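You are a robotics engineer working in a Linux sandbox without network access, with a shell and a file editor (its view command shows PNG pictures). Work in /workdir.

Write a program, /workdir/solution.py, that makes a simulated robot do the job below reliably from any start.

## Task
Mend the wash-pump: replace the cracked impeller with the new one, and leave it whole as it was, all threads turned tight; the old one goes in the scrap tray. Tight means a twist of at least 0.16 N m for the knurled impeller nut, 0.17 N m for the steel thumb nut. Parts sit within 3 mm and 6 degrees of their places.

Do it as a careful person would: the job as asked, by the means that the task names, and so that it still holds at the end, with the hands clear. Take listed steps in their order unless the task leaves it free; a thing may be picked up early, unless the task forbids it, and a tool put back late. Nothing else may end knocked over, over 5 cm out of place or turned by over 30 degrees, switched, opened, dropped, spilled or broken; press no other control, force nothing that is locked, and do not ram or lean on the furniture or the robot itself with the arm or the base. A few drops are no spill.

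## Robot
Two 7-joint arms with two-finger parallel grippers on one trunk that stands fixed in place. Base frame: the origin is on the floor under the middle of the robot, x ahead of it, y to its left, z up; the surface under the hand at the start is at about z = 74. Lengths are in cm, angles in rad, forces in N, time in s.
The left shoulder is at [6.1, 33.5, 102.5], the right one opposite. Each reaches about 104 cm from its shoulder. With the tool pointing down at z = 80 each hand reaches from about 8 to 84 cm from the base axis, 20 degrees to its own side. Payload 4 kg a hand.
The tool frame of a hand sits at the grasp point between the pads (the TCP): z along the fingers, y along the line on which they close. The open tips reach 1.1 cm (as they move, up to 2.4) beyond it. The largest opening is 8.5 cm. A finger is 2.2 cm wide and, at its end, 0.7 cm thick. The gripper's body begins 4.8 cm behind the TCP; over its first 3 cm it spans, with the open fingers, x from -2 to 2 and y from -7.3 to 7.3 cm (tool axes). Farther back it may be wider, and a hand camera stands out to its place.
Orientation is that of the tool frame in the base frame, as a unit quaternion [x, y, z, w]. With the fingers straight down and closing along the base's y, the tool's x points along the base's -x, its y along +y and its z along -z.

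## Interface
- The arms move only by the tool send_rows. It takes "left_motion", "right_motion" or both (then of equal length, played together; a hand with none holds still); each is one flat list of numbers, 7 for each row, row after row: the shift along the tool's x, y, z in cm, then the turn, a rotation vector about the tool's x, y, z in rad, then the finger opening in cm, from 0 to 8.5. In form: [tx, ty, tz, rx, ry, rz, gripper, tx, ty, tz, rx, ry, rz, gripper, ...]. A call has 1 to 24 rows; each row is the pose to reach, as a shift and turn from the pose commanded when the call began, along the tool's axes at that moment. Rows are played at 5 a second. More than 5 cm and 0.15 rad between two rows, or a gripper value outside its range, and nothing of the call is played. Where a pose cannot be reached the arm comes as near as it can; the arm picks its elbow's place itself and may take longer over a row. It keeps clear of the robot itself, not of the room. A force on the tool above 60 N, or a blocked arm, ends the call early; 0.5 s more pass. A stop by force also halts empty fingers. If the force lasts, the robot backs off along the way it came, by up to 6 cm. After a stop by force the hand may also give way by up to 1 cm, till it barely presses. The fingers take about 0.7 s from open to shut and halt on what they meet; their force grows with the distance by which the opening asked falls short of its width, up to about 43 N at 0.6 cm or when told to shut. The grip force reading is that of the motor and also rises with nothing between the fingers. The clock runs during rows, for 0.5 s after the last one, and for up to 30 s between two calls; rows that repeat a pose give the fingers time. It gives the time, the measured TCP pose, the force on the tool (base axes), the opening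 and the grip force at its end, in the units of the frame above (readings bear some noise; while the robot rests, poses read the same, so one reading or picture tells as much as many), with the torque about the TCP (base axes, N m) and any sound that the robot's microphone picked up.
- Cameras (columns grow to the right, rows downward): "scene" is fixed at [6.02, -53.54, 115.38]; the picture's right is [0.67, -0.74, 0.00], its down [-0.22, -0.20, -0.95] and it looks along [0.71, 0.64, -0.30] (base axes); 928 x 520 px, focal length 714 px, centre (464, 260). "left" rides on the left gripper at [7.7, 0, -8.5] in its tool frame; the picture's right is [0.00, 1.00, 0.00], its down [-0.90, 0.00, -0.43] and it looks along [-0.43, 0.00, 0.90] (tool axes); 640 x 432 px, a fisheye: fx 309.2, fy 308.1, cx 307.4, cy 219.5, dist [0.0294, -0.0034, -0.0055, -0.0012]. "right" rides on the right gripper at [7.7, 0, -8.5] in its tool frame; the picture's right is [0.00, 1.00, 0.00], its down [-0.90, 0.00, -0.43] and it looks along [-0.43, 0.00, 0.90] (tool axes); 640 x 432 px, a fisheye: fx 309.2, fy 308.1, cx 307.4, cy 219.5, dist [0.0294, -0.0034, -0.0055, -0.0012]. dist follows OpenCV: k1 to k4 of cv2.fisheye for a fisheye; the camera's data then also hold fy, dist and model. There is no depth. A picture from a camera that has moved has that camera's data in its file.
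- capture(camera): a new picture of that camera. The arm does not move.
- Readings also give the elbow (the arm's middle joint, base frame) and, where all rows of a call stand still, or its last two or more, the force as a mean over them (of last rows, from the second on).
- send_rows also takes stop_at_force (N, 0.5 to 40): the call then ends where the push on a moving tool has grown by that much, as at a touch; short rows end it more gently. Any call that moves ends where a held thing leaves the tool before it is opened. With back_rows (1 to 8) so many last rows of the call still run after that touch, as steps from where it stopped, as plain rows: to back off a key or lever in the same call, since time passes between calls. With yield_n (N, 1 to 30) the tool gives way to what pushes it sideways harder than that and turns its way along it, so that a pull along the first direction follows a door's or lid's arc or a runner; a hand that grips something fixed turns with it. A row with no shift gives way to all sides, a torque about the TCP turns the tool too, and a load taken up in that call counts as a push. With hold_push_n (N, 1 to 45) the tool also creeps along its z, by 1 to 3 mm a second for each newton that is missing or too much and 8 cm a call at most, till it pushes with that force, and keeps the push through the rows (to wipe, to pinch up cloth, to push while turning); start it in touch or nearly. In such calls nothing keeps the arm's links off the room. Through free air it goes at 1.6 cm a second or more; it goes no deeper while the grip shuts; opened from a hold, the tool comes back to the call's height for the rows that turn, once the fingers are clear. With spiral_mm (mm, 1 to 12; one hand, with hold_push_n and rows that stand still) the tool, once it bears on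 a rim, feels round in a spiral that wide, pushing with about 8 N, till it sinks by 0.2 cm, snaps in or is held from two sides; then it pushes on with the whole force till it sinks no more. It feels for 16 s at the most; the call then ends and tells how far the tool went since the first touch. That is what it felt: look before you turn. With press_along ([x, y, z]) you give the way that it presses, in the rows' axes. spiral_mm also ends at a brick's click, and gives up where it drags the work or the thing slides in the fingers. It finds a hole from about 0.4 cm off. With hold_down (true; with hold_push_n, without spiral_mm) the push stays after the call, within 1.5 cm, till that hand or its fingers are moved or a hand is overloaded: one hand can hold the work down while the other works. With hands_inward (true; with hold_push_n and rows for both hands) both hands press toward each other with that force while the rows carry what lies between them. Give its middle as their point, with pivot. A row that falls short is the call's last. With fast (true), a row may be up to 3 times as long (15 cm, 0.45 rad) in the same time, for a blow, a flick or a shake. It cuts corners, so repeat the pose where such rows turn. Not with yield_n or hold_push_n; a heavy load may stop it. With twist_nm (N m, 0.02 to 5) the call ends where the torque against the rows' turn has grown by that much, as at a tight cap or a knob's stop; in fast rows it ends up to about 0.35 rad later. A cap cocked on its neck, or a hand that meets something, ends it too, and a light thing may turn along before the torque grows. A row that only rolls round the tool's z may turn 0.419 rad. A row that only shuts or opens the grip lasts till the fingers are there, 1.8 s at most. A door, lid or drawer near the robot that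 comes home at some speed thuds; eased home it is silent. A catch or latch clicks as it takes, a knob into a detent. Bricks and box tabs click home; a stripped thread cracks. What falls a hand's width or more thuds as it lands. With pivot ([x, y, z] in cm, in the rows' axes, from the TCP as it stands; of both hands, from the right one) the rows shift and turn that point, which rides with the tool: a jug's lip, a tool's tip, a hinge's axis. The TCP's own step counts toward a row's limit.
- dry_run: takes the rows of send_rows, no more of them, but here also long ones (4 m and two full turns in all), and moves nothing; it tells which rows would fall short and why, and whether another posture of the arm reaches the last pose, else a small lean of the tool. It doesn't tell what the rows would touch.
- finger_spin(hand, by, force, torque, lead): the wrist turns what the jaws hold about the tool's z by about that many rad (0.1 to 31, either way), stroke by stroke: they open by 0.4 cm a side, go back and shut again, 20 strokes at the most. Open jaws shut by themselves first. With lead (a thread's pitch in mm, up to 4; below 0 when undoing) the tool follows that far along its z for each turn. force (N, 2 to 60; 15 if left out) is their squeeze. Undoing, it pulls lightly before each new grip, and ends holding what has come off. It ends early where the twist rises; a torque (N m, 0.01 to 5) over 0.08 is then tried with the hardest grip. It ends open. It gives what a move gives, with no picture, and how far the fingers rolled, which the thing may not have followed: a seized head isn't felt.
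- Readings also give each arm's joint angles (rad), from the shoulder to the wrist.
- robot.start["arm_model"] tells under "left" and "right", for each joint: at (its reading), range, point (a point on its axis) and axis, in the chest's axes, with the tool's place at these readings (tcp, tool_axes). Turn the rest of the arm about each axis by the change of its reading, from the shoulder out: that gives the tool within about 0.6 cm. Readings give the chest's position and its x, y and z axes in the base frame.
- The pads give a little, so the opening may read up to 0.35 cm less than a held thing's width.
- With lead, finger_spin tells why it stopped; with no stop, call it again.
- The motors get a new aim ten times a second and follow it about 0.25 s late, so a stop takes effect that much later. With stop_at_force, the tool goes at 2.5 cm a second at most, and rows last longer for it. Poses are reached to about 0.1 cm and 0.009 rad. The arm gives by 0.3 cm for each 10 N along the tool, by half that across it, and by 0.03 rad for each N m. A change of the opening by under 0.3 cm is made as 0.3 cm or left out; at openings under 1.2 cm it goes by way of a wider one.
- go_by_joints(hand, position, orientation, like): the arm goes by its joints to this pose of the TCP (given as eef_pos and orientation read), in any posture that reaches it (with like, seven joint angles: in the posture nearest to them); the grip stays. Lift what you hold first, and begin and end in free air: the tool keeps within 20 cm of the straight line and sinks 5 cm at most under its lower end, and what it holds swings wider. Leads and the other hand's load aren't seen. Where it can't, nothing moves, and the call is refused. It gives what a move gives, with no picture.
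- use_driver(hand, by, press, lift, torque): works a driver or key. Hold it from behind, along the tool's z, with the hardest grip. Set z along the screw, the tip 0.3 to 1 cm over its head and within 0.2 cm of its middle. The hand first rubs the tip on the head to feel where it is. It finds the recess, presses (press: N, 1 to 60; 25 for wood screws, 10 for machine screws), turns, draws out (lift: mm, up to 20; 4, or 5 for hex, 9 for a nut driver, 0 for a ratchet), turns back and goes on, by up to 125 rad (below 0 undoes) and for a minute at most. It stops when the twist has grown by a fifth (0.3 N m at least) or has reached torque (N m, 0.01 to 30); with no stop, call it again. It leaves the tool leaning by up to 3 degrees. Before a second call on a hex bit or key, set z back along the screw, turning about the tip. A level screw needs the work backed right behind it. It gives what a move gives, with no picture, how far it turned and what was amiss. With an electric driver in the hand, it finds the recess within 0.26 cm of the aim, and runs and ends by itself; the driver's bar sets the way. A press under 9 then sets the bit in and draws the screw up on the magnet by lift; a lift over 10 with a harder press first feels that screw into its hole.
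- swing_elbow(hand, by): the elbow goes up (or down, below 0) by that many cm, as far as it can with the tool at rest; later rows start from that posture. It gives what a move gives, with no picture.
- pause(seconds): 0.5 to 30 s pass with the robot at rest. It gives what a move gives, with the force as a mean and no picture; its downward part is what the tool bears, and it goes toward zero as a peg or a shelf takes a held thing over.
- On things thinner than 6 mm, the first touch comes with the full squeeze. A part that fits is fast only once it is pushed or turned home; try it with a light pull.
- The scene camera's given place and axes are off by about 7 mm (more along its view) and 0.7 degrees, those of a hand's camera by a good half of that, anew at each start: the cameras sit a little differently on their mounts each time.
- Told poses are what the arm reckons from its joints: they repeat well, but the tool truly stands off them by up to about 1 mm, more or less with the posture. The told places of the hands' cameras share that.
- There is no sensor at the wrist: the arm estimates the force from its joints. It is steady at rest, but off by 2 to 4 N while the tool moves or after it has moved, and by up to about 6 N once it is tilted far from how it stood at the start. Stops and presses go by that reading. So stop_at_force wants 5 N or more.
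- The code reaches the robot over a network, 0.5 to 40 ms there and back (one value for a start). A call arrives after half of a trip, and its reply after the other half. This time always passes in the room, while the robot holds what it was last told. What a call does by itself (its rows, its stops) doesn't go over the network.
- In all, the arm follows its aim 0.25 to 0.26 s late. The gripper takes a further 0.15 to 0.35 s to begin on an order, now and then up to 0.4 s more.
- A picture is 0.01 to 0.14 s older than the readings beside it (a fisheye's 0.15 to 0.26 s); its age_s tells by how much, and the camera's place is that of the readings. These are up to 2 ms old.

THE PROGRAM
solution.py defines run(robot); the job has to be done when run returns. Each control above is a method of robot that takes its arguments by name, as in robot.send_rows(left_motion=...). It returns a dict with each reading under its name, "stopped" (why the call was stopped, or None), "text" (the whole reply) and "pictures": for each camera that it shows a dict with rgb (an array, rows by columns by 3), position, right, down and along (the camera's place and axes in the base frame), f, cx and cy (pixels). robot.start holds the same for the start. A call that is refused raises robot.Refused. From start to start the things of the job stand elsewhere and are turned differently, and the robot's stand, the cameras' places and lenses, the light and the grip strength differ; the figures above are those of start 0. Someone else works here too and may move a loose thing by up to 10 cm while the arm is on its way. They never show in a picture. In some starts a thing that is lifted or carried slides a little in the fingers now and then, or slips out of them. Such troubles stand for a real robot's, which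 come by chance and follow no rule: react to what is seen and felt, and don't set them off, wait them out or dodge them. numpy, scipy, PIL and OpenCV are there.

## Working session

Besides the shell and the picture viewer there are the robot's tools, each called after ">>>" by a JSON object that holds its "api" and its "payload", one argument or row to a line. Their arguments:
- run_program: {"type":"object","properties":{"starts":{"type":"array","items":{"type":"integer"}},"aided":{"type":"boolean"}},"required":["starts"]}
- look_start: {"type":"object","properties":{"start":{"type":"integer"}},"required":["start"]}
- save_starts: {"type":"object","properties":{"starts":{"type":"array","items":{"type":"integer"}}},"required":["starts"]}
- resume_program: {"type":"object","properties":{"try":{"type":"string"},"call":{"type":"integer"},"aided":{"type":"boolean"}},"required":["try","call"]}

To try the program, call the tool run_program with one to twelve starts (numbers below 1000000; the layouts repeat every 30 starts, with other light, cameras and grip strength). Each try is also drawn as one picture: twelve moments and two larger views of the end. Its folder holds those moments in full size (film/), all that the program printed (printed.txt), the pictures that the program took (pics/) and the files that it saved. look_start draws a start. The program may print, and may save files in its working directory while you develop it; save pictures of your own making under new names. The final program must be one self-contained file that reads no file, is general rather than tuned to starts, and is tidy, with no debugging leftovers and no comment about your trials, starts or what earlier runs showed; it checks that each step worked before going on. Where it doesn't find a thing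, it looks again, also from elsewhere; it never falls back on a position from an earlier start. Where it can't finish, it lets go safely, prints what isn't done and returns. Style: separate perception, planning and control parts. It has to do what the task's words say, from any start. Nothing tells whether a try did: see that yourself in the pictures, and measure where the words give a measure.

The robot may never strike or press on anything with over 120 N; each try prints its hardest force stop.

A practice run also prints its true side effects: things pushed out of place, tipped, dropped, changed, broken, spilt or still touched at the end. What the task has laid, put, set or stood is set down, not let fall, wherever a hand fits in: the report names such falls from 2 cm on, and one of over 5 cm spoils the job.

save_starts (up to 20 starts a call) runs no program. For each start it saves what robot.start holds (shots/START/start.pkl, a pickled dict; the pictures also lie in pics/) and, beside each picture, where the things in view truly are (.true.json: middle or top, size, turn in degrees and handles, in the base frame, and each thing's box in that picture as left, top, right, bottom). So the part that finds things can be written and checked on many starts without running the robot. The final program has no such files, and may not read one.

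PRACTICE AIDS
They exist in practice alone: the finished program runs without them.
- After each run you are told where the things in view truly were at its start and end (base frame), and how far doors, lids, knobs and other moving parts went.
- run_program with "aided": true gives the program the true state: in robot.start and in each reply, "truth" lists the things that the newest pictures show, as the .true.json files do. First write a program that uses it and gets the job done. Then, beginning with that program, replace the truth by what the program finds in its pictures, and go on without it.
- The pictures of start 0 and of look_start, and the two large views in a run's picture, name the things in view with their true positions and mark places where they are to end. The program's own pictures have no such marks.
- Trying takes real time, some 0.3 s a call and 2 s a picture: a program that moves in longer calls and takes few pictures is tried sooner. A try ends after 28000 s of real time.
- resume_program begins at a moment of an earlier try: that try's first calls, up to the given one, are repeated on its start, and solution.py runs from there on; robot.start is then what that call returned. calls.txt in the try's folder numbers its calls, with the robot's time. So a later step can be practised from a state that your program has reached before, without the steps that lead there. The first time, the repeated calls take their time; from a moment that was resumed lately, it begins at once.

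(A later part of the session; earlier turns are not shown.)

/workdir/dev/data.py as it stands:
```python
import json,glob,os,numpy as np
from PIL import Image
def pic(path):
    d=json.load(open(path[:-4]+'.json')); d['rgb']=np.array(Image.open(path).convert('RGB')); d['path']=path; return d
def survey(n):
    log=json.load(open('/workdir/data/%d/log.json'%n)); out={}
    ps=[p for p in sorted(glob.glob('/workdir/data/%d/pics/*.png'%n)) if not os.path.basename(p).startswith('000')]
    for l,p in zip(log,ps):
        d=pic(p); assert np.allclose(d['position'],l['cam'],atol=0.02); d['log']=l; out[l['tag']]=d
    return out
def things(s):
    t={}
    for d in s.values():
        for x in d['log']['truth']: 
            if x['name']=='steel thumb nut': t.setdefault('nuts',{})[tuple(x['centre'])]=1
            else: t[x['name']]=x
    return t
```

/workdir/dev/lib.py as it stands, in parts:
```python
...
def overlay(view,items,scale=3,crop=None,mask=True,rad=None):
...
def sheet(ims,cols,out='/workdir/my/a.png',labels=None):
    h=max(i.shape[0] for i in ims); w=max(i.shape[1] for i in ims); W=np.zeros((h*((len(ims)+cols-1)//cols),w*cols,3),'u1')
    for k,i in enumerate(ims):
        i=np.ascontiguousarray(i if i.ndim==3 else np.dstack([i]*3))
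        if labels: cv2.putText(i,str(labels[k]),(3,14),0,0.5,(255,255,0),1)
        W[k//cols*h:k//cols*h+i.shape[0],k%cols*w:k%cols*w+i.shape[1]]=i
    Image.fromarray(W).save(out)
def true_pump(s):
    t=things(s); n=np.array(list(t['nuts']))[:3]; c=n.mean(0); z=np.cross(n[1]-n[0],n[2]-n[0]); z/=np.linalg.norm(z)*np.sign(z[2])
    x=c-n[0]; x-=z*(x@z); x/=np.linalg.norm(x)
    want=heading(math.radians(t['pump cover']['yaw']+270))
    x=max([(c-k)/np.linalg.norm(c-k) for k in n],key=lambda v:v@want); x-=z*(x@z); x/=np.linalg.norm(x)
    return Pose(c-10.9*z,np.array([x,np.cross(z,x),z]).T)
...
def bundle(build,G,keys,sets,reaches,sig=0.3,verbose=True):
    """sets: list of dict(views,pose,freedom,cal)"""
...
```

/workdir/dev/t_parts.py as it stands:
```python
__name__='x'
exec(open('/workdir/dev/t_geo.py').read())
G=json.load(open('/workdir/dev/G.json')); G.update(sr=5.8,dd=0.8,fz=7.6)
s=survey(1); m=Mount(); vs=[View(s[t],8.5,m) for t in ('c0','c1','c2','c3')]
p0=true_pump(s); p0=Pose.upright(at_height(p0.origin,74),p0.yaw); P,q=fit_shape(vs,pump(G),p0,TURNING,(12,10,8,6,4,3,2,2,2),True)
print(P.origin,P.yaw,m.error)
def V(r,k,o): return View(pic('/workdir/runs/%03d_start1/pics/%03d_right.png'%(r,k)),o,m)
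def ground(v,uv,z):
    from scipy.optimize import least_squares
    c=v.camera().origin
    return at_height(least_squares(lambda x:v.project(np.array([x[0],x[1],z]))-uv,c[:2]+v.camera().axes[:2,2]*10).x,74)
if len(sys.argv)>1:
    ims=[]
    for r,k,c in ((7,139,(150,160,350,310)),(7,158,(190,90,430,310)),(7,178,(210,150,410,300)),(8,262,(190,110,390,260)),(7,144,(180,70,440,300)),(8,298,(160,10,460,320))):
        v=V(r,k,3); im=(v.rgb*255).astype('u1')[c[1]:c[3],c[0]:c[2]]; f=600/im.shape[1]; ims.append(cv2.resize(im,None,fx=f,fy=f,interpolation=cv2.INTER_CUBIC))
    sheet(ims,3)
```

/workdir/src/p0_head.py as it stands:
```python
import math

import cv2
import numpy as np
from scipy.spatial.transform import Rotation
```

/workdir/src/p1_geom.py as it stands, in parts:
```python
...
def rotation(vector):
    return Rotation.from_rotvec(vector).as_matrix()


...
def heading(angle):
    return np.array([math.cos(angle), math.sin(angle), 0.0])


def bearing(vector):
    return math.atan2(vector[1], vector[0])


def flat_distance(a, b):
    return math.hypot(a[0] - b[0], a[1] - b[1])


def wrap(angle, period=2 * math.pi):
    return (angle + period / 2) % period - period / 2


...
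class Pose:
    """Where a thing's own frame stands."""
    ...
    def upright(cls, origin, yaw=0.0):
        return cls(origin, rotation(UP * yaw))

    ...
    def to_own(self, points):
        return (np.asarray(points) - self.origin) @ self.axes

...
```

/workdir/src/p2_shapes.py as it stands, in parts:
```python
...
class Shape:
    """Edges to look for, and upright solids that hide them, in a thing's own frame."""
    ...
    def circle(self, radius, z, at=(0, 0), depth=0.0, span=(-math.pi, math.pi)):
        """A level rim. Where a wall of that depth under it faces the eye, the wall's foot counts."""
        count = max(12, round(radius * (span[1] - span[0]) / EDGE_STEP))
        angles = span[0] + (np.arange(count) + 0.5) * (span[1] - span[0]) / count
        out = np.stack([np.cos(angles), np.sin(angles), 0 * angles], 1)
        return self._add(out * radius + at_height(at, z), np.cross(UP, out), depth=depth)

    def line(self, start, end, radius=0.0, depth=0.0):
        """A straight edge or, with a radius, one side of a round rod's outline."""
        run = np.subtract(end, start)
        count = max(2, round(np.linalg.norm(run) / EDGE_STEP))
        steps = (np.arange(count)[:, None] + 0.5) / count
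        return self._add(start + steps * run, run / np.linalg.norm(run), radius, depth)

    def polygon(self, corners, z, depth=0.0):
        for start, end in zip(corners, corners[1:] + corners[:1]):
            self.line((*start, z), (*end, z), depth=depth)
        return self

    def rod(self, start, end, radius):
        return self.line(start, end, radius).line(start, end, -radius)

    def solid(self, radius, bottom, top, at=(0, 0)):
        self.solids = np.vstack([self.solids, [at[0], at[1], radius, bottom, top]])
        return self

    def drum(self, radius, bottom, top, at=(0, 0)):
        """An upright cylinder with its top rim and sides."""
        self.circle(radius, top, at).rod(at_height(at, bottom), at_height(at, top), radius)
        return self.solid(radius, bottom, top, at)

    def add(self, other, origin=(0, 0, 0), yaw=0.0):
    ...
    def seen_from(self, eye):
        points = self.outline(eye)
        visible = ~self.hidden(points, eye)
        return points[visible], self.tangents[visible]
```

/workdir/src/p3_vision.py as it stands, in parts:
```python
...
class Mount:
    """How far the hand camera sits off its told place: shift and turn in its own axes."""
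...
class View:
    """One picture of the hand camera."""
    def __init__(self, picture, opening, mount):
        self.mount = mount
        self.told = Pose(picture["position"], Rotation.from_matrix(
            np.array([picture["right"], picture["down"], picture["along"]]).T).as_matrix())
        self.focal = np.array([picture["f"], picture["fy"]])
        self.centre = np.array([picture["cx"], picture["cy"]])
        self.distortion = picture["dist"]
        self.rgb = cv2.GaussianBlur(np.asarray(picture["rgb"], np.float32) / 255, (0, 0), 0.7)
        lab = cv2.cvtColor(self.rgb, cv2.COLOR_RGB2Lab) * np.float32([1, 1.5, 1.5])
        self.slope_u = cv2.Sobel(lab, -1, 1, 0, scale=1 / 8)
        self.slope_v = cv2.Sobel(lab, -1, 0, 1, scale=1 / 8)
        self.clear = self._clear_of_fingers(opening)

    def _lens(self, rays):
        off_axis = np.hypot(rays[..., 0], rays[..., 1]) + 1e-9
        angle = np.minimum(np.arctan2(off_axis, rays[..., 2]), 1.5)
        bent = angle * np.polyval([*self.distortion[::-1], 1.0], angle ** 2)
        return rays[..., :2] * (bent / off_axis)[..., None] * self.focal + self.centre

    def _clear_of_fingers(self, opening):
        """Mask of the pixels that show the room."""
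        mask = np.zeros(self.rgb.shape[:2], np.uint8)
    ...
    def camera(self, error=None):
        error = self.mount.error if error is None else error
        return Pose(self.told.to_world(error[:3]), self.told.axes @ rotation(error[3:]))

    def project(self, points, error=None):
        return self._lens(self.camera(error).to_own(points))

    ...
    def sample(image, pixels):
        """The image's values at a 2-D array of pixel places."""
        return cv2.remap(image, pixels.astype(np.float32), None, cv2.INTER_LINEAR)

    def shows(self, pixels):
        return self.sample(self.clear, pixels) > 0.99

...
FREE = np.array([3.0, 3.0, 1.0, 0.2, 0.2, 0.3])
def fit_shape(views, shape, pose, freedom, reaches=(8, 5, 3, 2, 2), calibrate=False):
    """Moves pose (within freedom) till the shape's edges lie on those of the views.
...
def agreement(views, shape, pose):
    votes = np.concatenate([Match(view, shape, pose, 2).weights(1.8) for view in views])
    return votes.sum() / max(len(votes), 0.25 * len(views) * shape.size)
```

View /workdir/my/a.png

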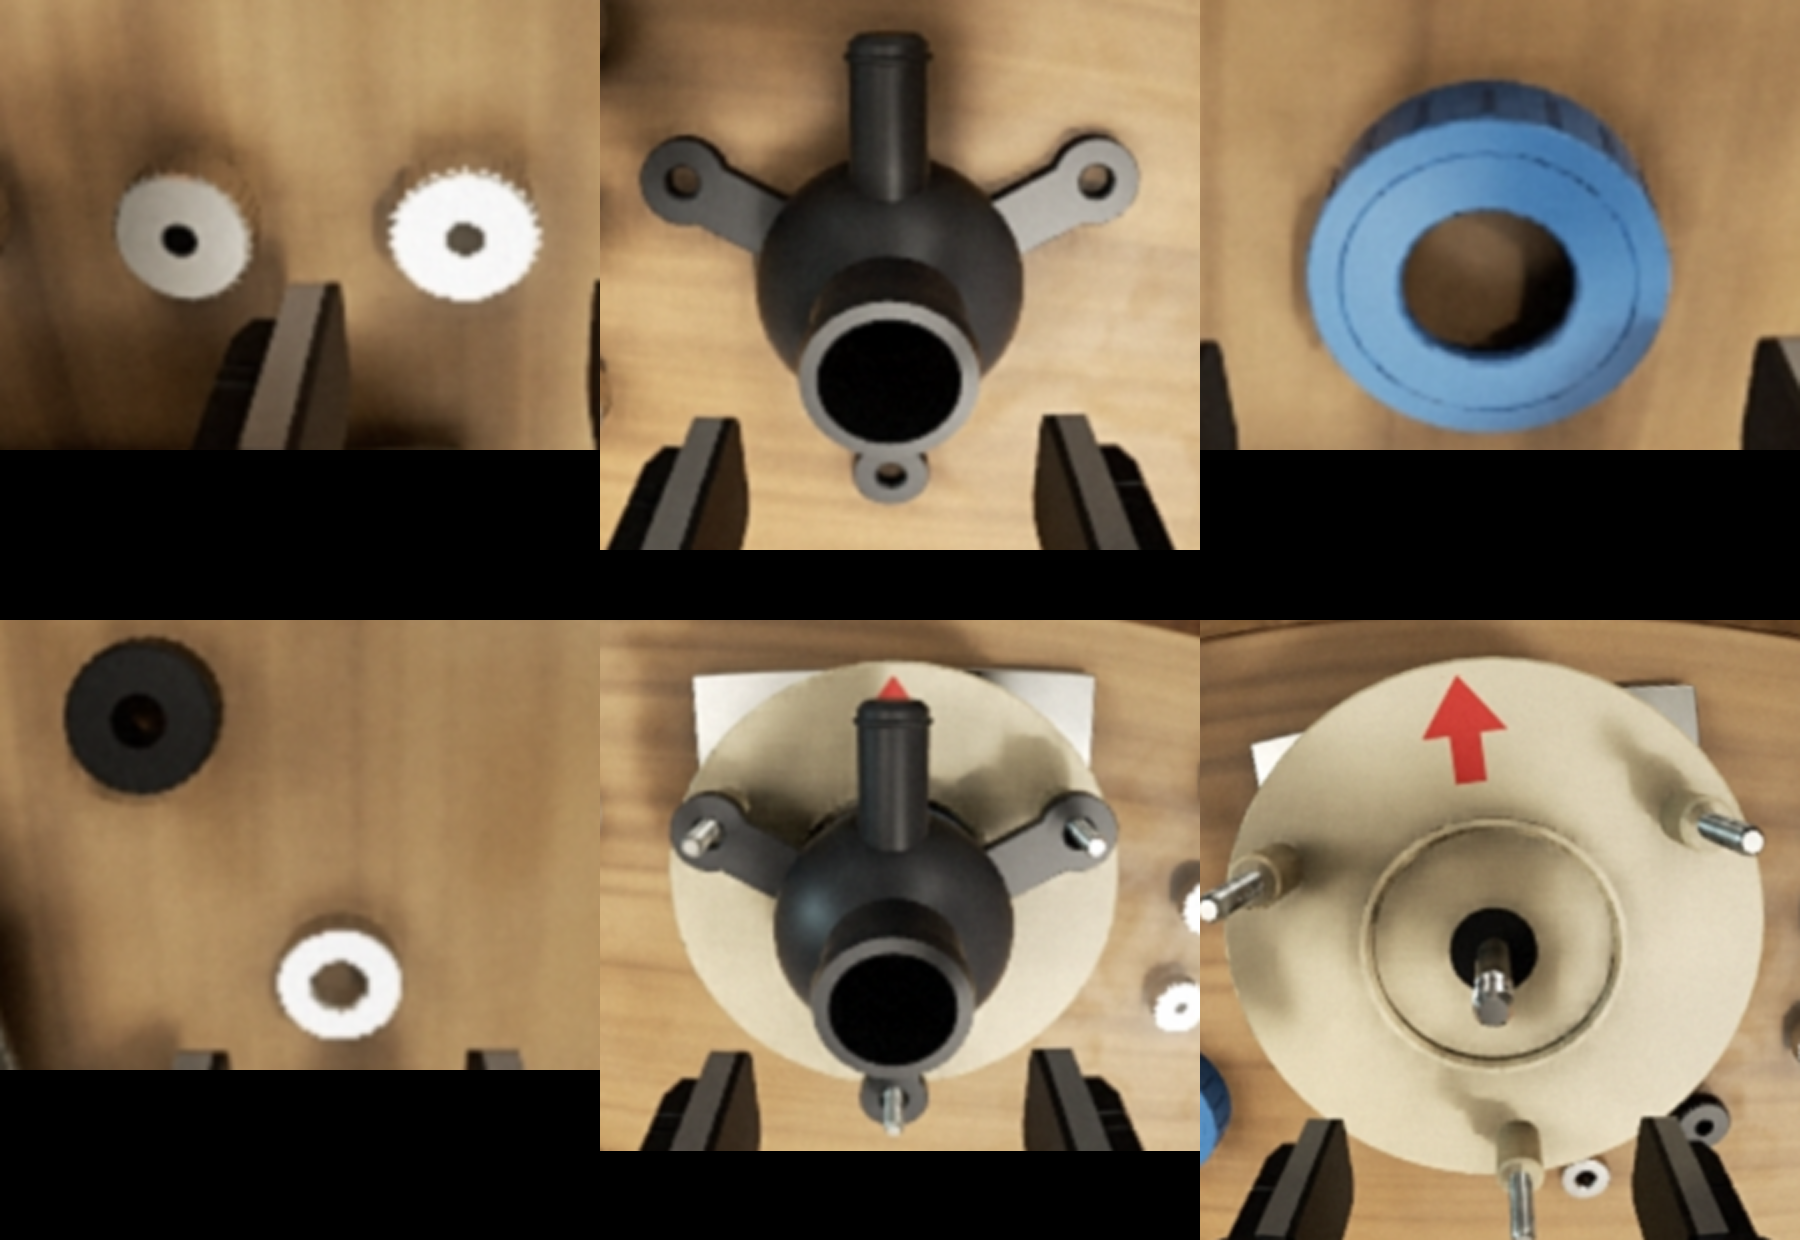

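```bash
cd /workdir && cat > dev/t_parts2.py <<'EOF'
exec(open('/workdir/dev/t_parts.py').read())
def run(build,g,keys,items,freedom=ON_TABLE,reaches=(6,5,4,3,3,2,2,2)):
    sets=[]
    for v,pose in items:
        pose,q=fit_shape([v],build(g),pose,freedom,(12,8,6,4)); sets.append(dict(views=[v],pose=pose,freedom=freedom,cal=False))
    bundle(build,g,keys,sets,reaches)
    print('   ',[(S['pose'].origin[:2].round(2).tolist(),_round(agreement(S['views'],build(g),S['pose']),2)) for S in sets])
    return [overlay(S['views'][0],[(build(g),S['pose'])],3 if build(g).size<200 else 2,rad=50 if build(g).size<200 else 150) for S in sets]
def at(r,k,o,uv,z,yaw=0):
    v=V(r,k,o); return v,Pose.upright(ground(v,np.array(uv),74+z),yaw)
ims=[];big=[]
f=lambda g:Shape().circle(g['r'],1.4).circle(g['h'],1.4)
ims+=run(f,dict(r=1.25,h=0.33),['r','h'],[at(7,139,3.3,(305,240),1.4),at(7,139,3.3,(210,240),1.4),at(7,158,5,(167,102),1.4),at(7,158,5,(167,183),1.4),at(8,240,3.3,(220,143),1.4)])
f=lambda g:Shape().circle(g['r'],g['z'],depth=1.3).circle(g['h'],g['z'])
ims+=run(f,dict(r=1.18,h=0.42,z=1.3),['r','h','z'],[at(8,262,3.3,(236,144),1.3),at(8,240,3.3,(305,240),1.3),at(8,353,3.3,(303,246),1.3),at(8,331,3.3,(243,142),1.3)])
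f=lambda g:Shape().circle(g['r'],0.8).circle(g['h'],0.8)
ims+=run(f,dict(r=1.08,h=0.47),['r','h'],[at(8,262,3.3,(303,231),.8),at(8,331,3.3,(303,236),.8)])
f=lambda g:Shape().circle(g['r'],g['z'],depth=g['z']).circle(g['h'],1.8).circle(g['b'],1.8).solid(0.9,0,1.8)
ims+=run(f,dict(r=2.1,h=0.9,b=0.45,z=0.3),['r','h','b','z'],[at(8,308,2.4,(303,240),1.8),at(8,287,2.4,(301,240),1.8),at(7,107,2.4,(203,106),1.8),at(8,287,2.4,(462,216),1.8)])
f=lambda g:Shape().circle(g['r'],2.0).circle(g['h'],2.0)
ims+=run(f,dict(r=3.0,h=1.45),['r','h'],[at(7,178,7.2,(307,243),2)])
def cover(g):
    s=Shape().circle(g['po'],g['pt']).circle(g['pi'],g['pt']).solid(g['po'],1,g['pt']).circle(g['dr'],g['dz'],depth=g['dd']).solid(3.1,0,1.5).solid(2.6,0,2.5)
    s.rod((3.5,0,g['oz']),(6.0,0,g['oz']),g['orad'])
    for x in (3.4,4.2,5,5.8,6.3): s.solid(0.65,g['oz']-.4,g['oz']+.4,(x,0))
    for a in (60,180,300):
        l=Shape().circle(g['er'],g['lz'],(5.8,0),0.6,(-2.2,2.2)).circle(g['eh'],g['lz'],(5.8,0))
        for y in(-1,1): l.line((4.2+0.7*y,y*g['lw'],g['lz']),(4.2-0.7*y,y*g['lw'],g['lz']),depth=0.6)
        l.solid(0.75,0,g['lz'],(3.4,0)).solid(0.75,0,g['lz'],(4.3,0))
        s.add(l,yaw=math.radians(a))
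    return s
gc=dict(po=1.8,pi=1.43,pt=5.2,dr=3.32,dz=1.0,dd=0.8,oz=1.2,orad=0.88,er=1.1,eh=0.42,lz=0.6,lw=0.78)
v,p=at(7,158,5,(306,243),5.2); p=Pose.upright(p.origin,bearing(-v.camera().axes[:,1]))
big+=run(cover,gc,['po','pi','dr','dz','oz','orad','er','eh','lw','pt'],[(v,p),(V(7,144,5),Pose.upright(P.origin+[0,0,9.6],P.yaw)),(V(7,142,5),Pose.upright(P.origin+[0,0,9.6],P.yaw))],TURNING)
def body(g):
    s=Shape().circle(g['fr'],7.6,depth=1.0).solid(7.2,6.6,7.6)
    s.polygon([(-g['px'],-g['py']),(g['px'],-g['py']),(g['px'],g['py']),(-g['px'],g['py'])],g['pz'],g['pd']).solid(4.5,0.8,7)
    s.polygon([(g['a0'],-g['aw']),(g['a1'],-g['aw']),(g['a1'],-g['ah']),(g['a2'],0),(g['a1'],g['ah']),(g['a1'],g['aw']),(g['a0'],g['aw'])],7.6)
    for a in (60,180,300):
        s.add(Shape().drum(g['sr'],9.8,g['sz'],(g['R'],0)).solid(0.6,7.6,9.6,(5.8,0)),yaw=math.radians(a))
    return s.solid(3.3,7.6,9.6).solid(1.3,9,11.9)
gb=dict(fr=7.2,px=6.8,py=7.8,pz=0.8,pd=0.5,a0=4.22,a1=5.4,a2=6.76,aw=0.32,ah=1.0,sr=0.3,sz=11.9,R=5.8)
big+=run(body,gb,list(gb),[(V(r,k,o),P) for r,k,o in ((7,161,7.2),(7,163,7.2),(7,181,7.2),(7,183,7.2),(7,185,7.2),(8,246,3.3),(8,268,2.4),(8,293,4),(8,298,4),(8,302,4),(8,325,2.4),(8,348,3.3))],TURNING)[::4]
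sheet(ims,6,'/workdir/my/a.png'); sheet(big,3,'/workdir/my/b.png')
EOF
python dev/t_parts2.py
```

```text
[ 60.12255422 -15.42215827  74.        ] -3.0167285727065503 [ 0.04325959  0.165631   -0.30462466 -0.00178973  0.00271767 -0.00123036]
{'r': 1.244, 'h': 0.313}
    [([66.1, -1.58], np.float64(0.85)), ([61.1, -1.6], np.float64(0.85)), ([55.97, -1.49], np.float64(0.9)), ([61.04, -1.55], np.float64(0.83)), ([66.1, -1.5], np.float64(0.83))]
{'r': 1.48, 'h': 0.542, 'z': -2.089}
    [([69.03, -7.2], np.float64(0.84)), ([69.94, -8.33], np.float64(0.85)), ([69.95, -8.51], np.float64(0.87)), ([69.18, -7.23], np.float64(0.82))]
{'r': 1.082, 'h': 0.482}
    [([72.86, -11.35], np.float64(0.93)), ([72.97, -11.41], np.float64(0.91))]
{'r': 2.2, 'h': 0.899, 'b': 0.447, 'z': 0.475}
    [([60.4, -30.35], np.float64(0.67)), ([62.24, -39.43], np.float64(0.65)), ([60.54, -30.29], np.float64(0.83)), ([61.26, -30.7], np.float64(0.23))]
{'r': 3.014, 'h': 1.43}
    [([69.04, -30.48], np.float64(0.86))]
{'po': 1.795, 'pi': 1.429, 'dr': 3.36, 'dz': 0.794, 'oz': 1.174, 'orad': 0.878, 'er': 1.088, 'eh': 0.439, 'lw': 0.785, 'pt': 5.246}
    [([61.85, 7.17], np.float64(0.84)), ([60.25, -15.43], np.float64(0.76)), ([60.15, -15.37], np.float64(0.76))]
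{'fr': 7.201, 'px': 6.805, 'py': 7.81, 'pz': 0.725, 'pd': -0.554, 'a0': 4.205, 'a1': 5.373, 'a2': 6.817, 'aw': 0.361, 'ah': 1.025, 'sr': 0.298, 'sz': 11.879, 'R': 5.805}
    [([60.09, -15.41], np.float64(0.84)), ([60.12, -15.44], np.float64(0.84)), ([60.14, -15.41], np.float64(0.75)), ([60.11, -15.45], np.float64(0.8)), ([60.09, -15.42], np.float64(0.85)), ([60.1, -15.44], np.float64(0.84)), ([60.1, -15.45], np.float64(0.86)), ([60.11, -15.45], np.float64(0.84)), ([60.12, -15.46], np.float64(0.84)), ([60.13, -15.41], np.float64(0.81)), ([60.06, -15.48], np.float64(0.84)), ([60.1, -15.43], np.float64(0.82))]
```

View /workdir/my/a.png

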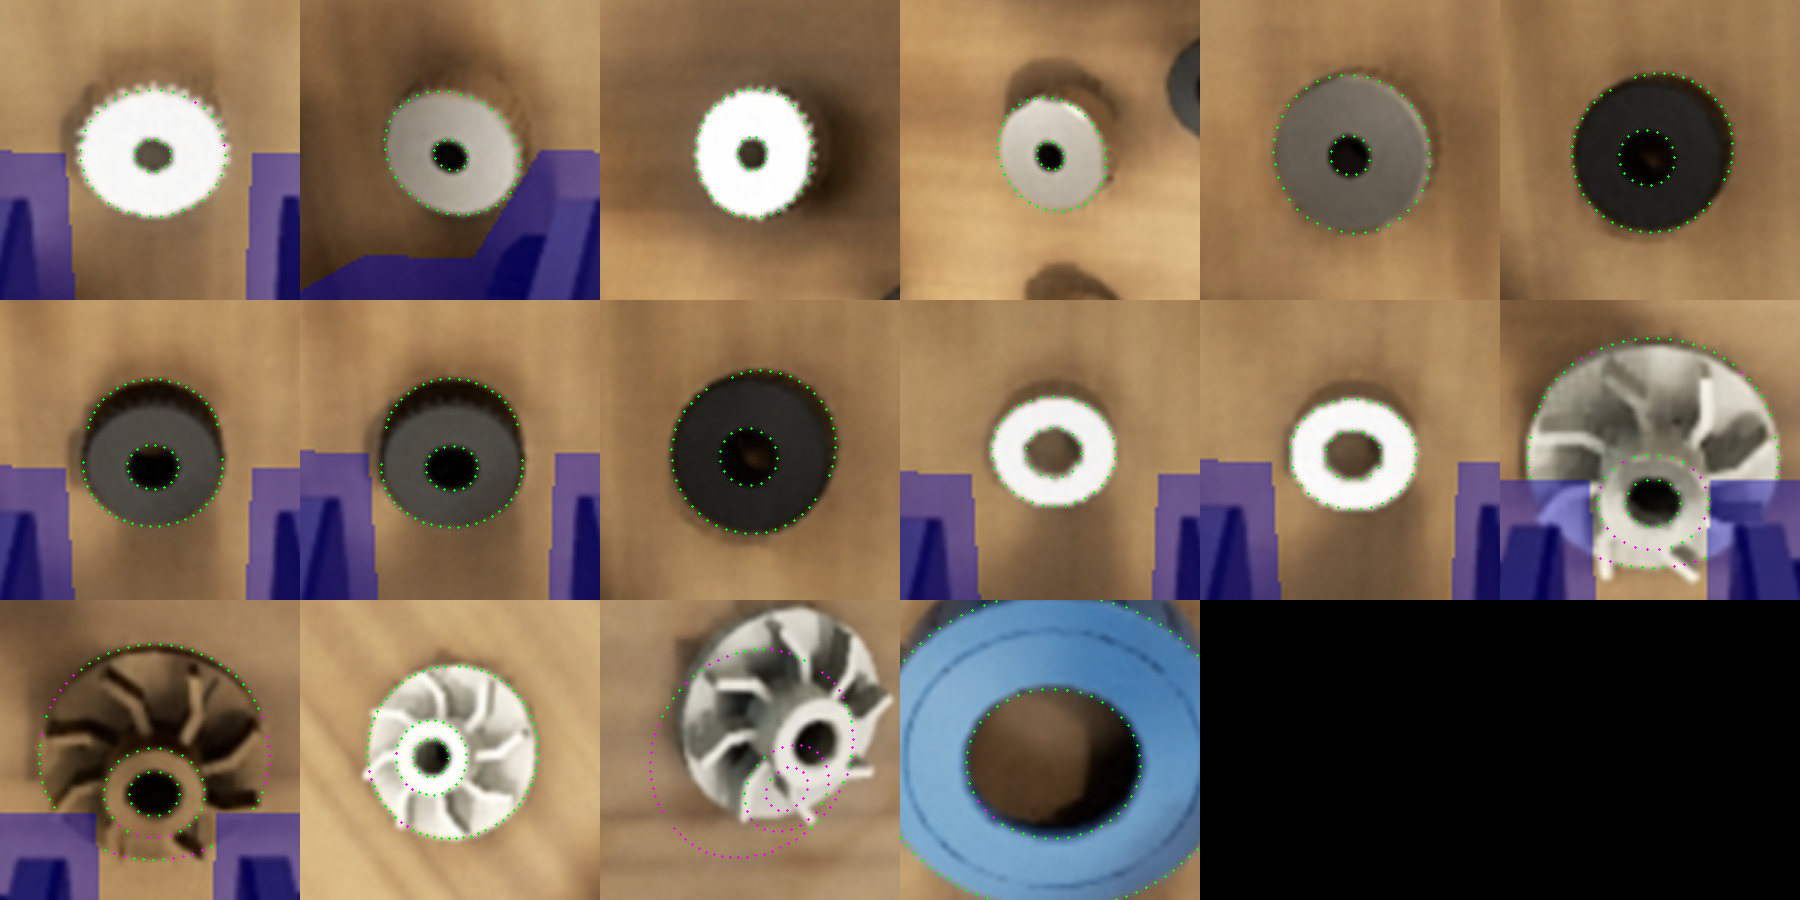

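View /workdir/my/b.png

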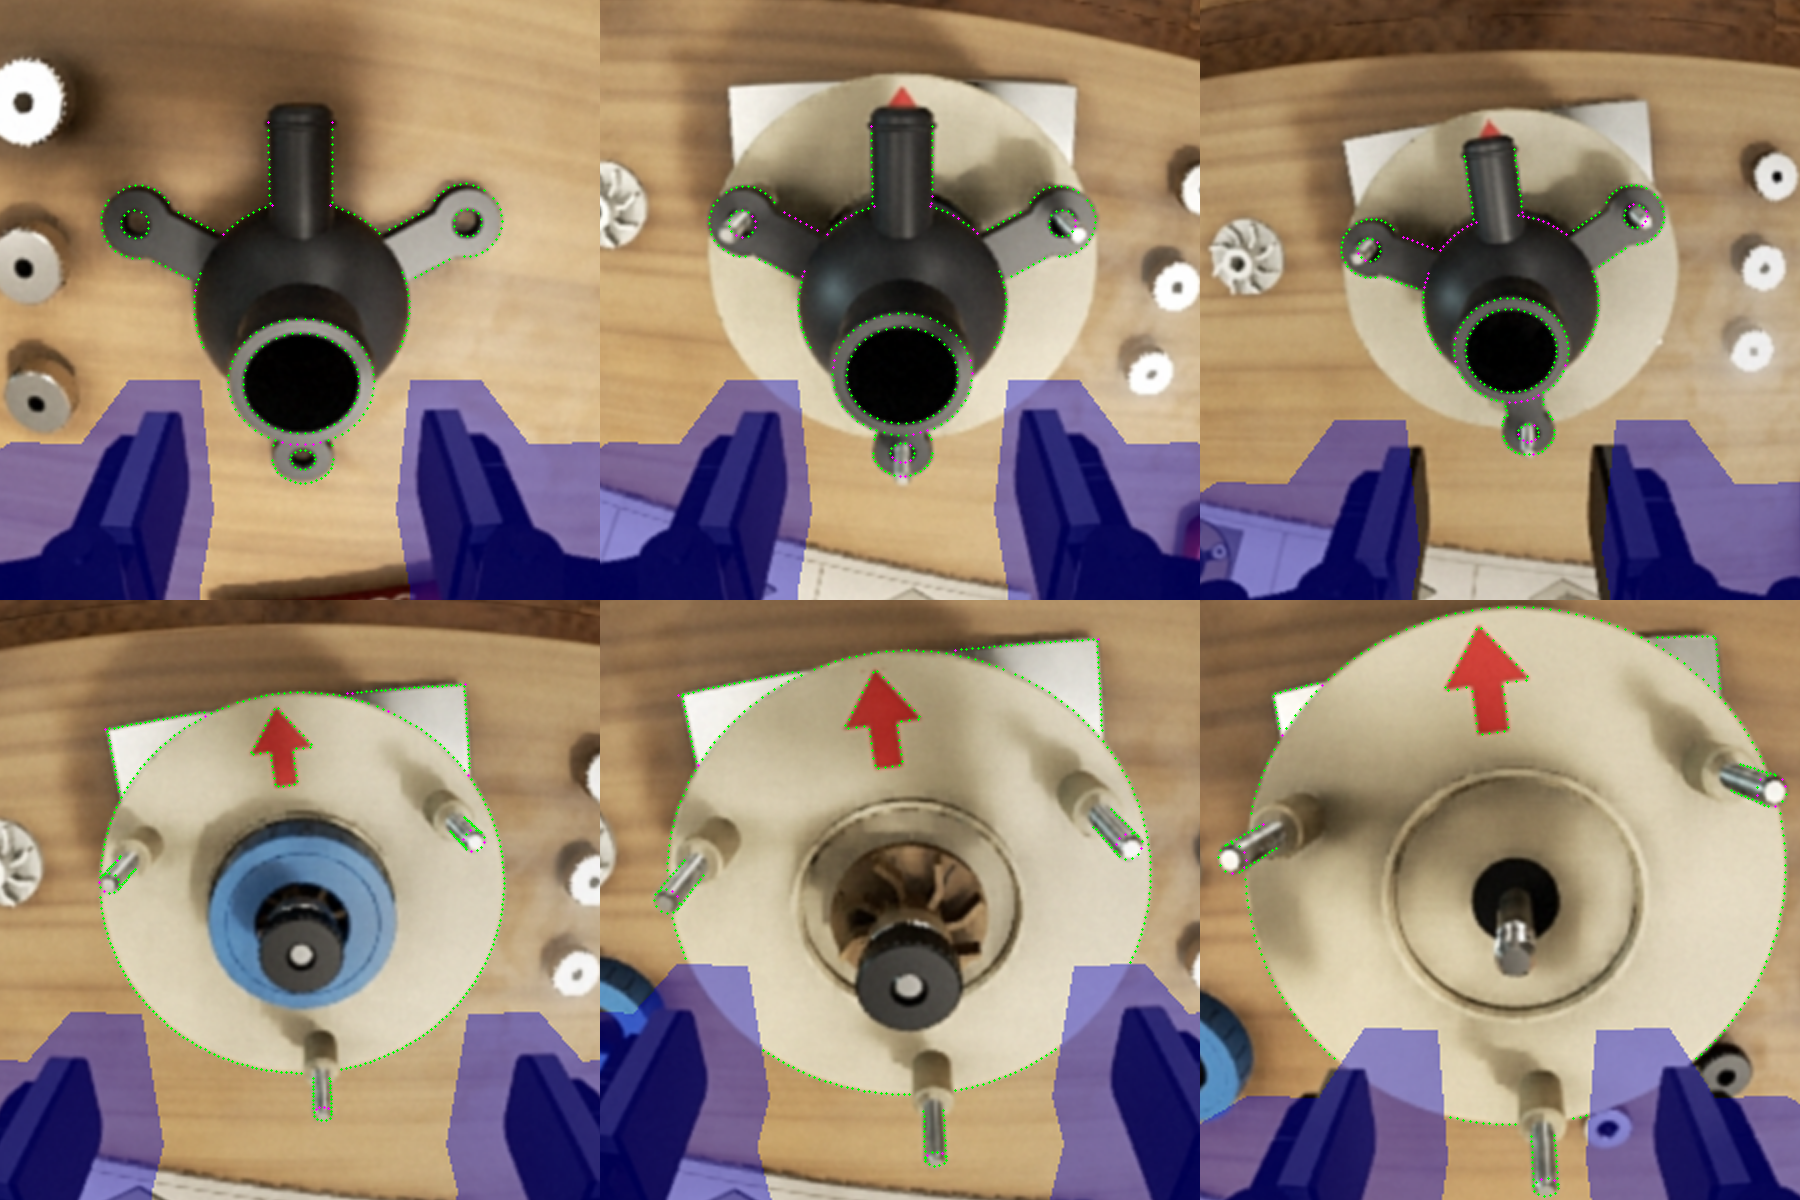

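```bash
cd /workdir && cat >> src/p2_shapes.py <<'EOF'


# The pump's own frame lies on the table under its shaft, with x toward the red arrow.
FLANGE_TOP = 7.6
PIN_TOP = 11.9
STUD_ANGLES = np.radians([60, 180, 300])
STUD_CIRCLE = 5.8


def body_shape():
    shape = Shape().circle(7.2, FLANGE_TOP, depth=1.0).solid(7.2, 6.6, FLANGE_TOP).solid(4.5, 0.8, 6.6)
    shape.polygon([(-6.8, -7.8), (6.8, -7.8), (6.8, 7.8), (-6.8, 7.8)], 0.8, depth=0.3)
    shape.polygon([(4.2, -0.35), (5.38, -0.35), (5.38, -1.02), (6.8, 0), (5.38, 1.02), (5.38, 0.35),
                   (4.2, 0.35)], FLANGE_TOP)
    stud = Shape().drum(0.3, 10.3, PIN_TOP, (STUD_CIRCLE, 0)).solid(0.6, FLANGE_TOP, 9.6, (STUD_CIRCLE, 0))
    for angle in STUD_ANGLES:
        shape.add(stud, yaw=angle)
    return shape.solid(0.4, FLANGE_TOP, PIN_TOP)


def cover_shape():
    shape = Shape().circle(1.8, 5.23).circle(1.43, 5.23).circle(3.35, 0.85, depth=0.7)
    shape.solid(1.8, 0, 5.23).solid(2.6, 0, 2.5).solid(3.1, 0, 1.5).rod((3.5, 0, 1.19), (6.0, 0, 1.19), 0.88)
    for x in (3.4, 4.2, 5.0, 5.8, 6.3):
        shape.solid(0.65, 0.8, 1.6, (x, 0))
    lug = Shape().circle(1.09, 0.6, (STUD_CIRCLE, 0), 0.6, (-2.2, 2.2))
    lug.line((3.5, -0.78, 0.6), (4.9, -0.78, 0.6), depth=0.6).line((4.9, 0.78, 0.6), (3.5, 0.78, 0.6), depth=0.6)
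    lug.solid(0.75, 0, 0.6, (3.4, 0)).solid(0.75, 0, 0.6, (4.3, 0)).solid(1.05, 0, 0.6, (STUD_CIRCLE, 0))
    for angle in STUD_ANGLES:
        shape.add(lug, yaw=angle)
    return shape


def washer_shape(radius, bore, height, depth=0.0):
    return Shape().circle(radius, height, depth=depth).circle(bore, height).solid(radius, 0, height)


def impeller_shape():
    return Shape().circle(2.19, 0.4, depth=0.4).add(washer_shape(0.9, 0.45, 1.8))
EOF
cat >> src/p3_vision.py <<'EOF'


def evidence(view, shape, origins, axes, most_points):
    """A quick, lenient score of the shape at each of many origins."""
    typical = Pose(origins.mean(0), axes)
    points, tangents = shape.seen_from(typical.to_own(view.camera().origin))
    pick = np.linspace(0, len(points) - 1, min(most_points, len(points))).astype(int)
    camera = view.camera()
    places = camera.to_own(origins).astype(np.float32)[:, None]
    turn = (axes.T @ camera.axes).astype(np.float32)
    rays = places + points[pick].astype(np.float32) @ turn
    pixels = view.lens(rays)
    run = view.lens(rays + 0.05 * tangents[pick].astype(np.float32) @ turn) - pixels
    du, dv = run[..., 0], run[..., 1]
    grain = view.sample(view.grain, pixels)
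    return ((grain[..., 0] * (dv * dv - du * du) - grain[..., 1] * 2 * du * dv) / (du * du + dv * dv + 1e-9)).mean(1)


def likely_places(view, shape, centre, radius, count):
    """The best few origins for a round, upright shape within radius of centre."""
    step = max(0.01 * np.linalg.norm(view.camera().origin - centre), radius / 150)
    span = np.arange(-radius, radius + step, step)
    grid = centre + np.stack([*np.meshgrid(span, span, indexing="ij"), np.zeros((len(span),) * 2)], -1)
    score = np.array([evidence(view, shape, row, np.eye(3), 36) for row in grid], np.float32)
    peak = score >= cv2.dilate(score, np.ones((7, 7), np.uint8))
    return grid[peak][np.argsort(-score[peak])[:count]]


def likely_turns(view, shape, place, pivot, tilts, count):
    """The best few poses of a shape that has its point pivot where an upright one at place has it."""
    poses = [Pose(place + pivot - axes @ pivot, axes)
             for axes in (rotation(tilt) @ rotation(UP * yaw)
                          for tilt in tilts for yaw in np.arange(0, 2 * math.pi, 0.1))]
    scores = [evidence(view, shape, pose.origin[None], pose.axes, 250)[0] for pose in poses]
    return [poses[i] for i in np.argsort(scores)[::-1][:count]]
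EOF
python - <<'EOF'
s=open('/workdir/src/p3_vision.py').read()
s=s.replace('_lens','lens')
s=s.replace('''        self.clear = self._clear_of_fingers(opening)
''','''        self.clear = self._clear_of_fingers(opening)

    @cached_property
    def grain(self):
        """Which way the edges run around each pixel, as the doubled angle of their normal."""
        uu, vv, uv = ((a * b).sum(2) for a, b in ((self.slope_u,) * 2, (self.slope_v,) * 2,
                                                 (self.slope_u, self.slope_v)))
        field = np.dstack([uu - vv, 2 * uv]) * (self.clear / (uu + vv + 16))[..., None]
        return cv2.GaussianBlur(field, (0, 0), 1.2)
''')
s=s.replace('''        self.focal = np.array([picture["f"], picture["fy"]])
        self.centre = np.array([picture["cx"], picture["cy"]])
        self.distortion = picture["dist"]''','''        self.focal = np.float32([picture["f"], picture["fy"]])
        self.centre = np.float32([picture["cx"], picture["cy"]])
        self.distortion = np.float32([*picture["dist"][::-1], 1.0])''')
s=s.replace("np.polyval([*self.distortion[::-1], 1.0], angle ** 2)","np.polyval(self.distortion, angle ** 2)")
open('/workdir/src/p3_vision.py','w').write(s)
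s=open('/workdir/src/p0_head.py').read().replace("import math\n","import math\nfrom functools import cached_property\n")
open('/workdir/src/p0_head.py','w').write(s)
EOF
cat > dev/t_find.py <<'EOF'
exec(open('/workdir/dev/lib.py').read())
whole=body_shape().add(cover_shape(),(0,0,9.6)).solid(3.0,7.6,9.6)
for a in STUD_ANGLES: whole.add(Shape().circle(1.245,11.6,(5.8,0)).solid(1.245,10.2,11.6,(5.8,0)),yaw=a)
pipe=Shape().circle(1.8,14.83).circle(1.43,14.83)
T=[np.zeros(3)]+[heading(a)*0.12 for a in np.arange(0,6.28,1.047)]
for n in range(30):
    s=survey(n); m=Mount(); p0=true_pump(s); out=[]; t0=time.time()
    for t in('s1','s2'):
        v=View(s[t],8.5,m)
        pl=likely_places(v,pipe,np.array([68,s[t]['position'][1],74.]),26,3)
        res=[]
        for k,p in enumerate(pl):
            for pose in likely_turns(v,whole,p,UP*14.83,T,2):
                res.append((*fit_shape([v],whole,pose,FREE),k))
        res.sort(key=lambda r:-r[1]); p,q,k=res[0]
        bad=[r[1] for r in res if flat_distance(r[0].origin,p0.origin)>3 or abs(wrap(r[0].yaw-p0.yaw))>0.3]
        out.append('%s q%.2f k%d err %.1f %.0f tilt %.0f/%.0f bad %.2f|'%(t,q,k,np.linalg.norm(p.origin-p0.origin),math.degrees(wrap(p.yaw-p0.yaw)),math.degrees(p.tilt),math.degrees(p0.tilt),max(bad+[0])))
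    print(n,*out,'%.1fs'%(time.time()-t0))
EOF
python dev/t_find.py
```

```text
0 s1 q0.68 k0 err 0.9 -0 tilt 7/7 bad 0.16| s2 q0.66 k0 err 0.8 -0 tilt 7/7 bad 0.28| 8.2s
1 s1 q0.77 k0 err 0.4 0 tilt 0/0 bad 0.28| s2 q0.77 k0 err 0.5 1 tilt 0/0 bad 0.22| 7.7s
2 s1 q0.18 k1 err 16.1 120 tilt 7/0 bad 0.18| s2 q0.19 k2 err 5.8 97 tilt 7/0 bad 0.19| 7.7s
3 s1 q0.78 k0 err 0.4 0 tilt 7/7 bad 0.20| s2 q0.79 k0 err 0.2 0 tilt 8/7 bad 0.33| 7.8s
4 s1 q0.28 k0 err 26.8 -149 tilt 11/0 bad 0.28| s2 q0.21 k1 err 17.5 -147 tilt 8/0 bad 0.21| 8.2s
5 s1 q0.70 k0 err 0.6 -0 tilt 1/0 bad 0.16| s2 q0.18 k2 err 39.2 -121 tilt 4/0 bad 0.18| 8.2s
6 s1 q0.70 k0 err 0.5 -0 tilt 4/3 bad 0.27| s2 q0.20 k1 err 11.2 -140 tilt 7/3 bad 0.20| 8.5s
7 s1 q0.74 k0 err 0.9 -0 tilt 9/9 bad 0.16| s2 q0.78 k0 err 0.7 -0 tilt 9/9 bad 0.24| 8.2s
8 s1 q0.74 k0 err 1.1 -0 tilt 7/6 bad 0.19| s2 q0.22 k1 err 10.3 88 tilt 6/6 bad 0.22| 7.6s
9 s1 q0.76 k0 err 0.1 -0 tilt 0/0 bad 0.15| s2 q0.75 k0 err 0.3 0 tilt 1/0 bad 0.53| 8.5s
10 s1 q0.76 k0 err 0.5 0 tilt 1/0 bad 0.26| s2 q0.70 k0 err 0.3 -0 tilt 0/0 bad 0.18| 8.4s
11 s1 q0.19 k0 err 10.6 -103 tilt 5/0 bad 0.19| s2 q0.74 k0 err 0.5 0 tilt 0/0 bad 0.19| 8.5s
12 s1 q0.70 k0 err 0.6 -0 tilt 0/0 bad 0.23| s2 q0.19 k2 err 14.3 70 tilt 6/0 bad 0.19| 9.2s
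13 s1 q0.76 k0 err 0.6 -1 tilt 0/0 bad 0.19| s2 q0.74 k0 err 0.4 -0 tilt 0/0 bad 0.57| 8.8s
14 s1 q0.74 k0 err 0.3 0 tilt 1/0 bad 0.56| s2 q0.72 k0 err 0.2 0 tilt 0/0 bad 0.52| 8.6s
15 s1 q0.69 k0 err 0.7 0 tilt 0/0 bad 0.24| s2 q0.21 k0 err 14.9 123 tilt 9/0 bad 0.21| 8.9s
16 s1 q0.73 k1 err 0.8 -0 tilt 0/0 bad 0.23| s2 q0.16 k1 err 10.8 -140 tilt 7/0 bad 0.16| 9.4s
17 s1 q0.77 k0 err 1.2 1 tilt 1/0 bad 0.15| s2 q0.76 k0 err 0.9 0 tilt 1/0 bad 0.20| 9.4s
18 s1 q0.77 k0 err 0.5 0 tilt 8/7 bad 0.15| s2 q0.80 k0 err 0.8 -0 tilt 8/7 bad 0.24| 9.4s
19 s1 q0.17 k0 err 5.1 -159 tilt 7/6 bad 0.17| s2 q0.24 k0 err 35.2 -59 tilt 4/6 bad 0.24| 8.7s
20 s1 q0.75 k0 err 1.0 -0 tilt 9/9 bad 0.21| s2 q0.25 k0 err 40.8 65 tilt 5/9 bad 0.25| 8.9s
21 s1 q0.21 k2 err 8.0 140 tilt 7/0 bad 0.21| s2 q0.71 k0 err 0.6 -0 tilt 0/0 bad 0.23| 8.6s
22 s1 q0.74 k0 err 0.5 -0 tilt 3/3 bad 0.16| s2 q0.73 k0 err 0.5 0 tilt 3/3 bad 0.16| 8.2s
23 s1 q0.79 k0 err 0.7 -0 tilt 0/0 bad 0.12| s2 q0.76 k0 err 0.6 0 tilt 0/0 bad 0.19| 8.9s
24 s1 q0.75 k0 err 0.5 0 tilt 0/0 bad 0.12| s2 q0.69 k0 err 0.5 0 tilt 1/0 bad 0.16| 9.0s
25 s1 q0.68 k0 err 0.4 -0 tilt 1/0 bad 0.11| s2 q0.66 k0 err 0.4 -1 tilt 0/0 bad 0.24| 8.2s
26 s1 q0.20 k1 err 36.8 73 tilt 4/0 bad 0.20| s2 q0.19 k1 err 11.0 -130 tilt 8/0 bad 0.19| 8.5s
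27 s1 q0.67 k0 err 0.5 -0 tilt 10/10 bad 0.11| s2 q0.68 k0 err 0.7 -0 tilt 10/10 bad 0.25| 9.0s
28 s1 q0.71 k0 err 1.2 1 tilt 0/0 bad 0.20| s2 q0.65 k0 err 1.3 1 tilt 0/0 bad 0.30| 8.7s
29 s1 q0.71 k0 err 0.6 0 tilt 9/9 bad 0.15| s2 q0.70 k0 err 0.5 1 tilt 9/9 bad 0.23| 9.3s
```

```bash
cd /workdir && cat > dev/t_map.py <<'EOF'
exec(open('/workdir/dev/lib.py').read())
CELL=0.3
xs=np.arange(40,95,CELL); ys=np.arange(-70,40,CELL)
P=np.stack([*np.meshgrid(xs,ys,indexing='ij'),np.full((len(xs),len(ys)),74.)],-1)
def bare(v):
    px=v.project(P); shown=v.shows(px); lg=np.log(v.sample(v.rgb,px)+0.03)
    tint=np.dstack([lg[...,0]-lg[...,1],lg[...,1]-lg[...,2]]); light=lg[...,1]
    core=shown&(P[...,0]>57)&(P[...,0]<76)&(P[...,1]>-35)&(P[...,1]<15)&(tint.sum(2)>0.2)
    wood=np.median(tint[core],0); lw=np.median(light[core])
    off=(tint-wood); k=wood/np.linalg.norm(wood)
    sat=tint@k/np.linalg.norm(wood); hue=tint@[k[1],-k[0]]
    rough=np.sqrt(cv2.Sobel(light,-1,1,0,scale=1/8)**2+cv2.Sobel(light,-1,0,1,scale=1/8)**2)
    return shown,sat,hue,light-lw,rough
ims=[]
for n in map(int,sys.argv[1:]):
    s=survey(n); m=Mount(); v=View(s['s1' if n%2 else 's2'],8.5,m); sh,sat,hue,l,r=bare(v)
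    u=lambda a:np.clip(a*255,0,255).astype('u1')[::-1,::-1]
    ims+=[u(v.sample(v.rgb,v.project(P))),u(sat/2),u(hue*2+.5),u(l/2+.5),u(r*15)]
sheet(ims,5)
EOF
python dev/t_map.py 6 13 15 16 20 27 9 2
```

```text
(no output)
```

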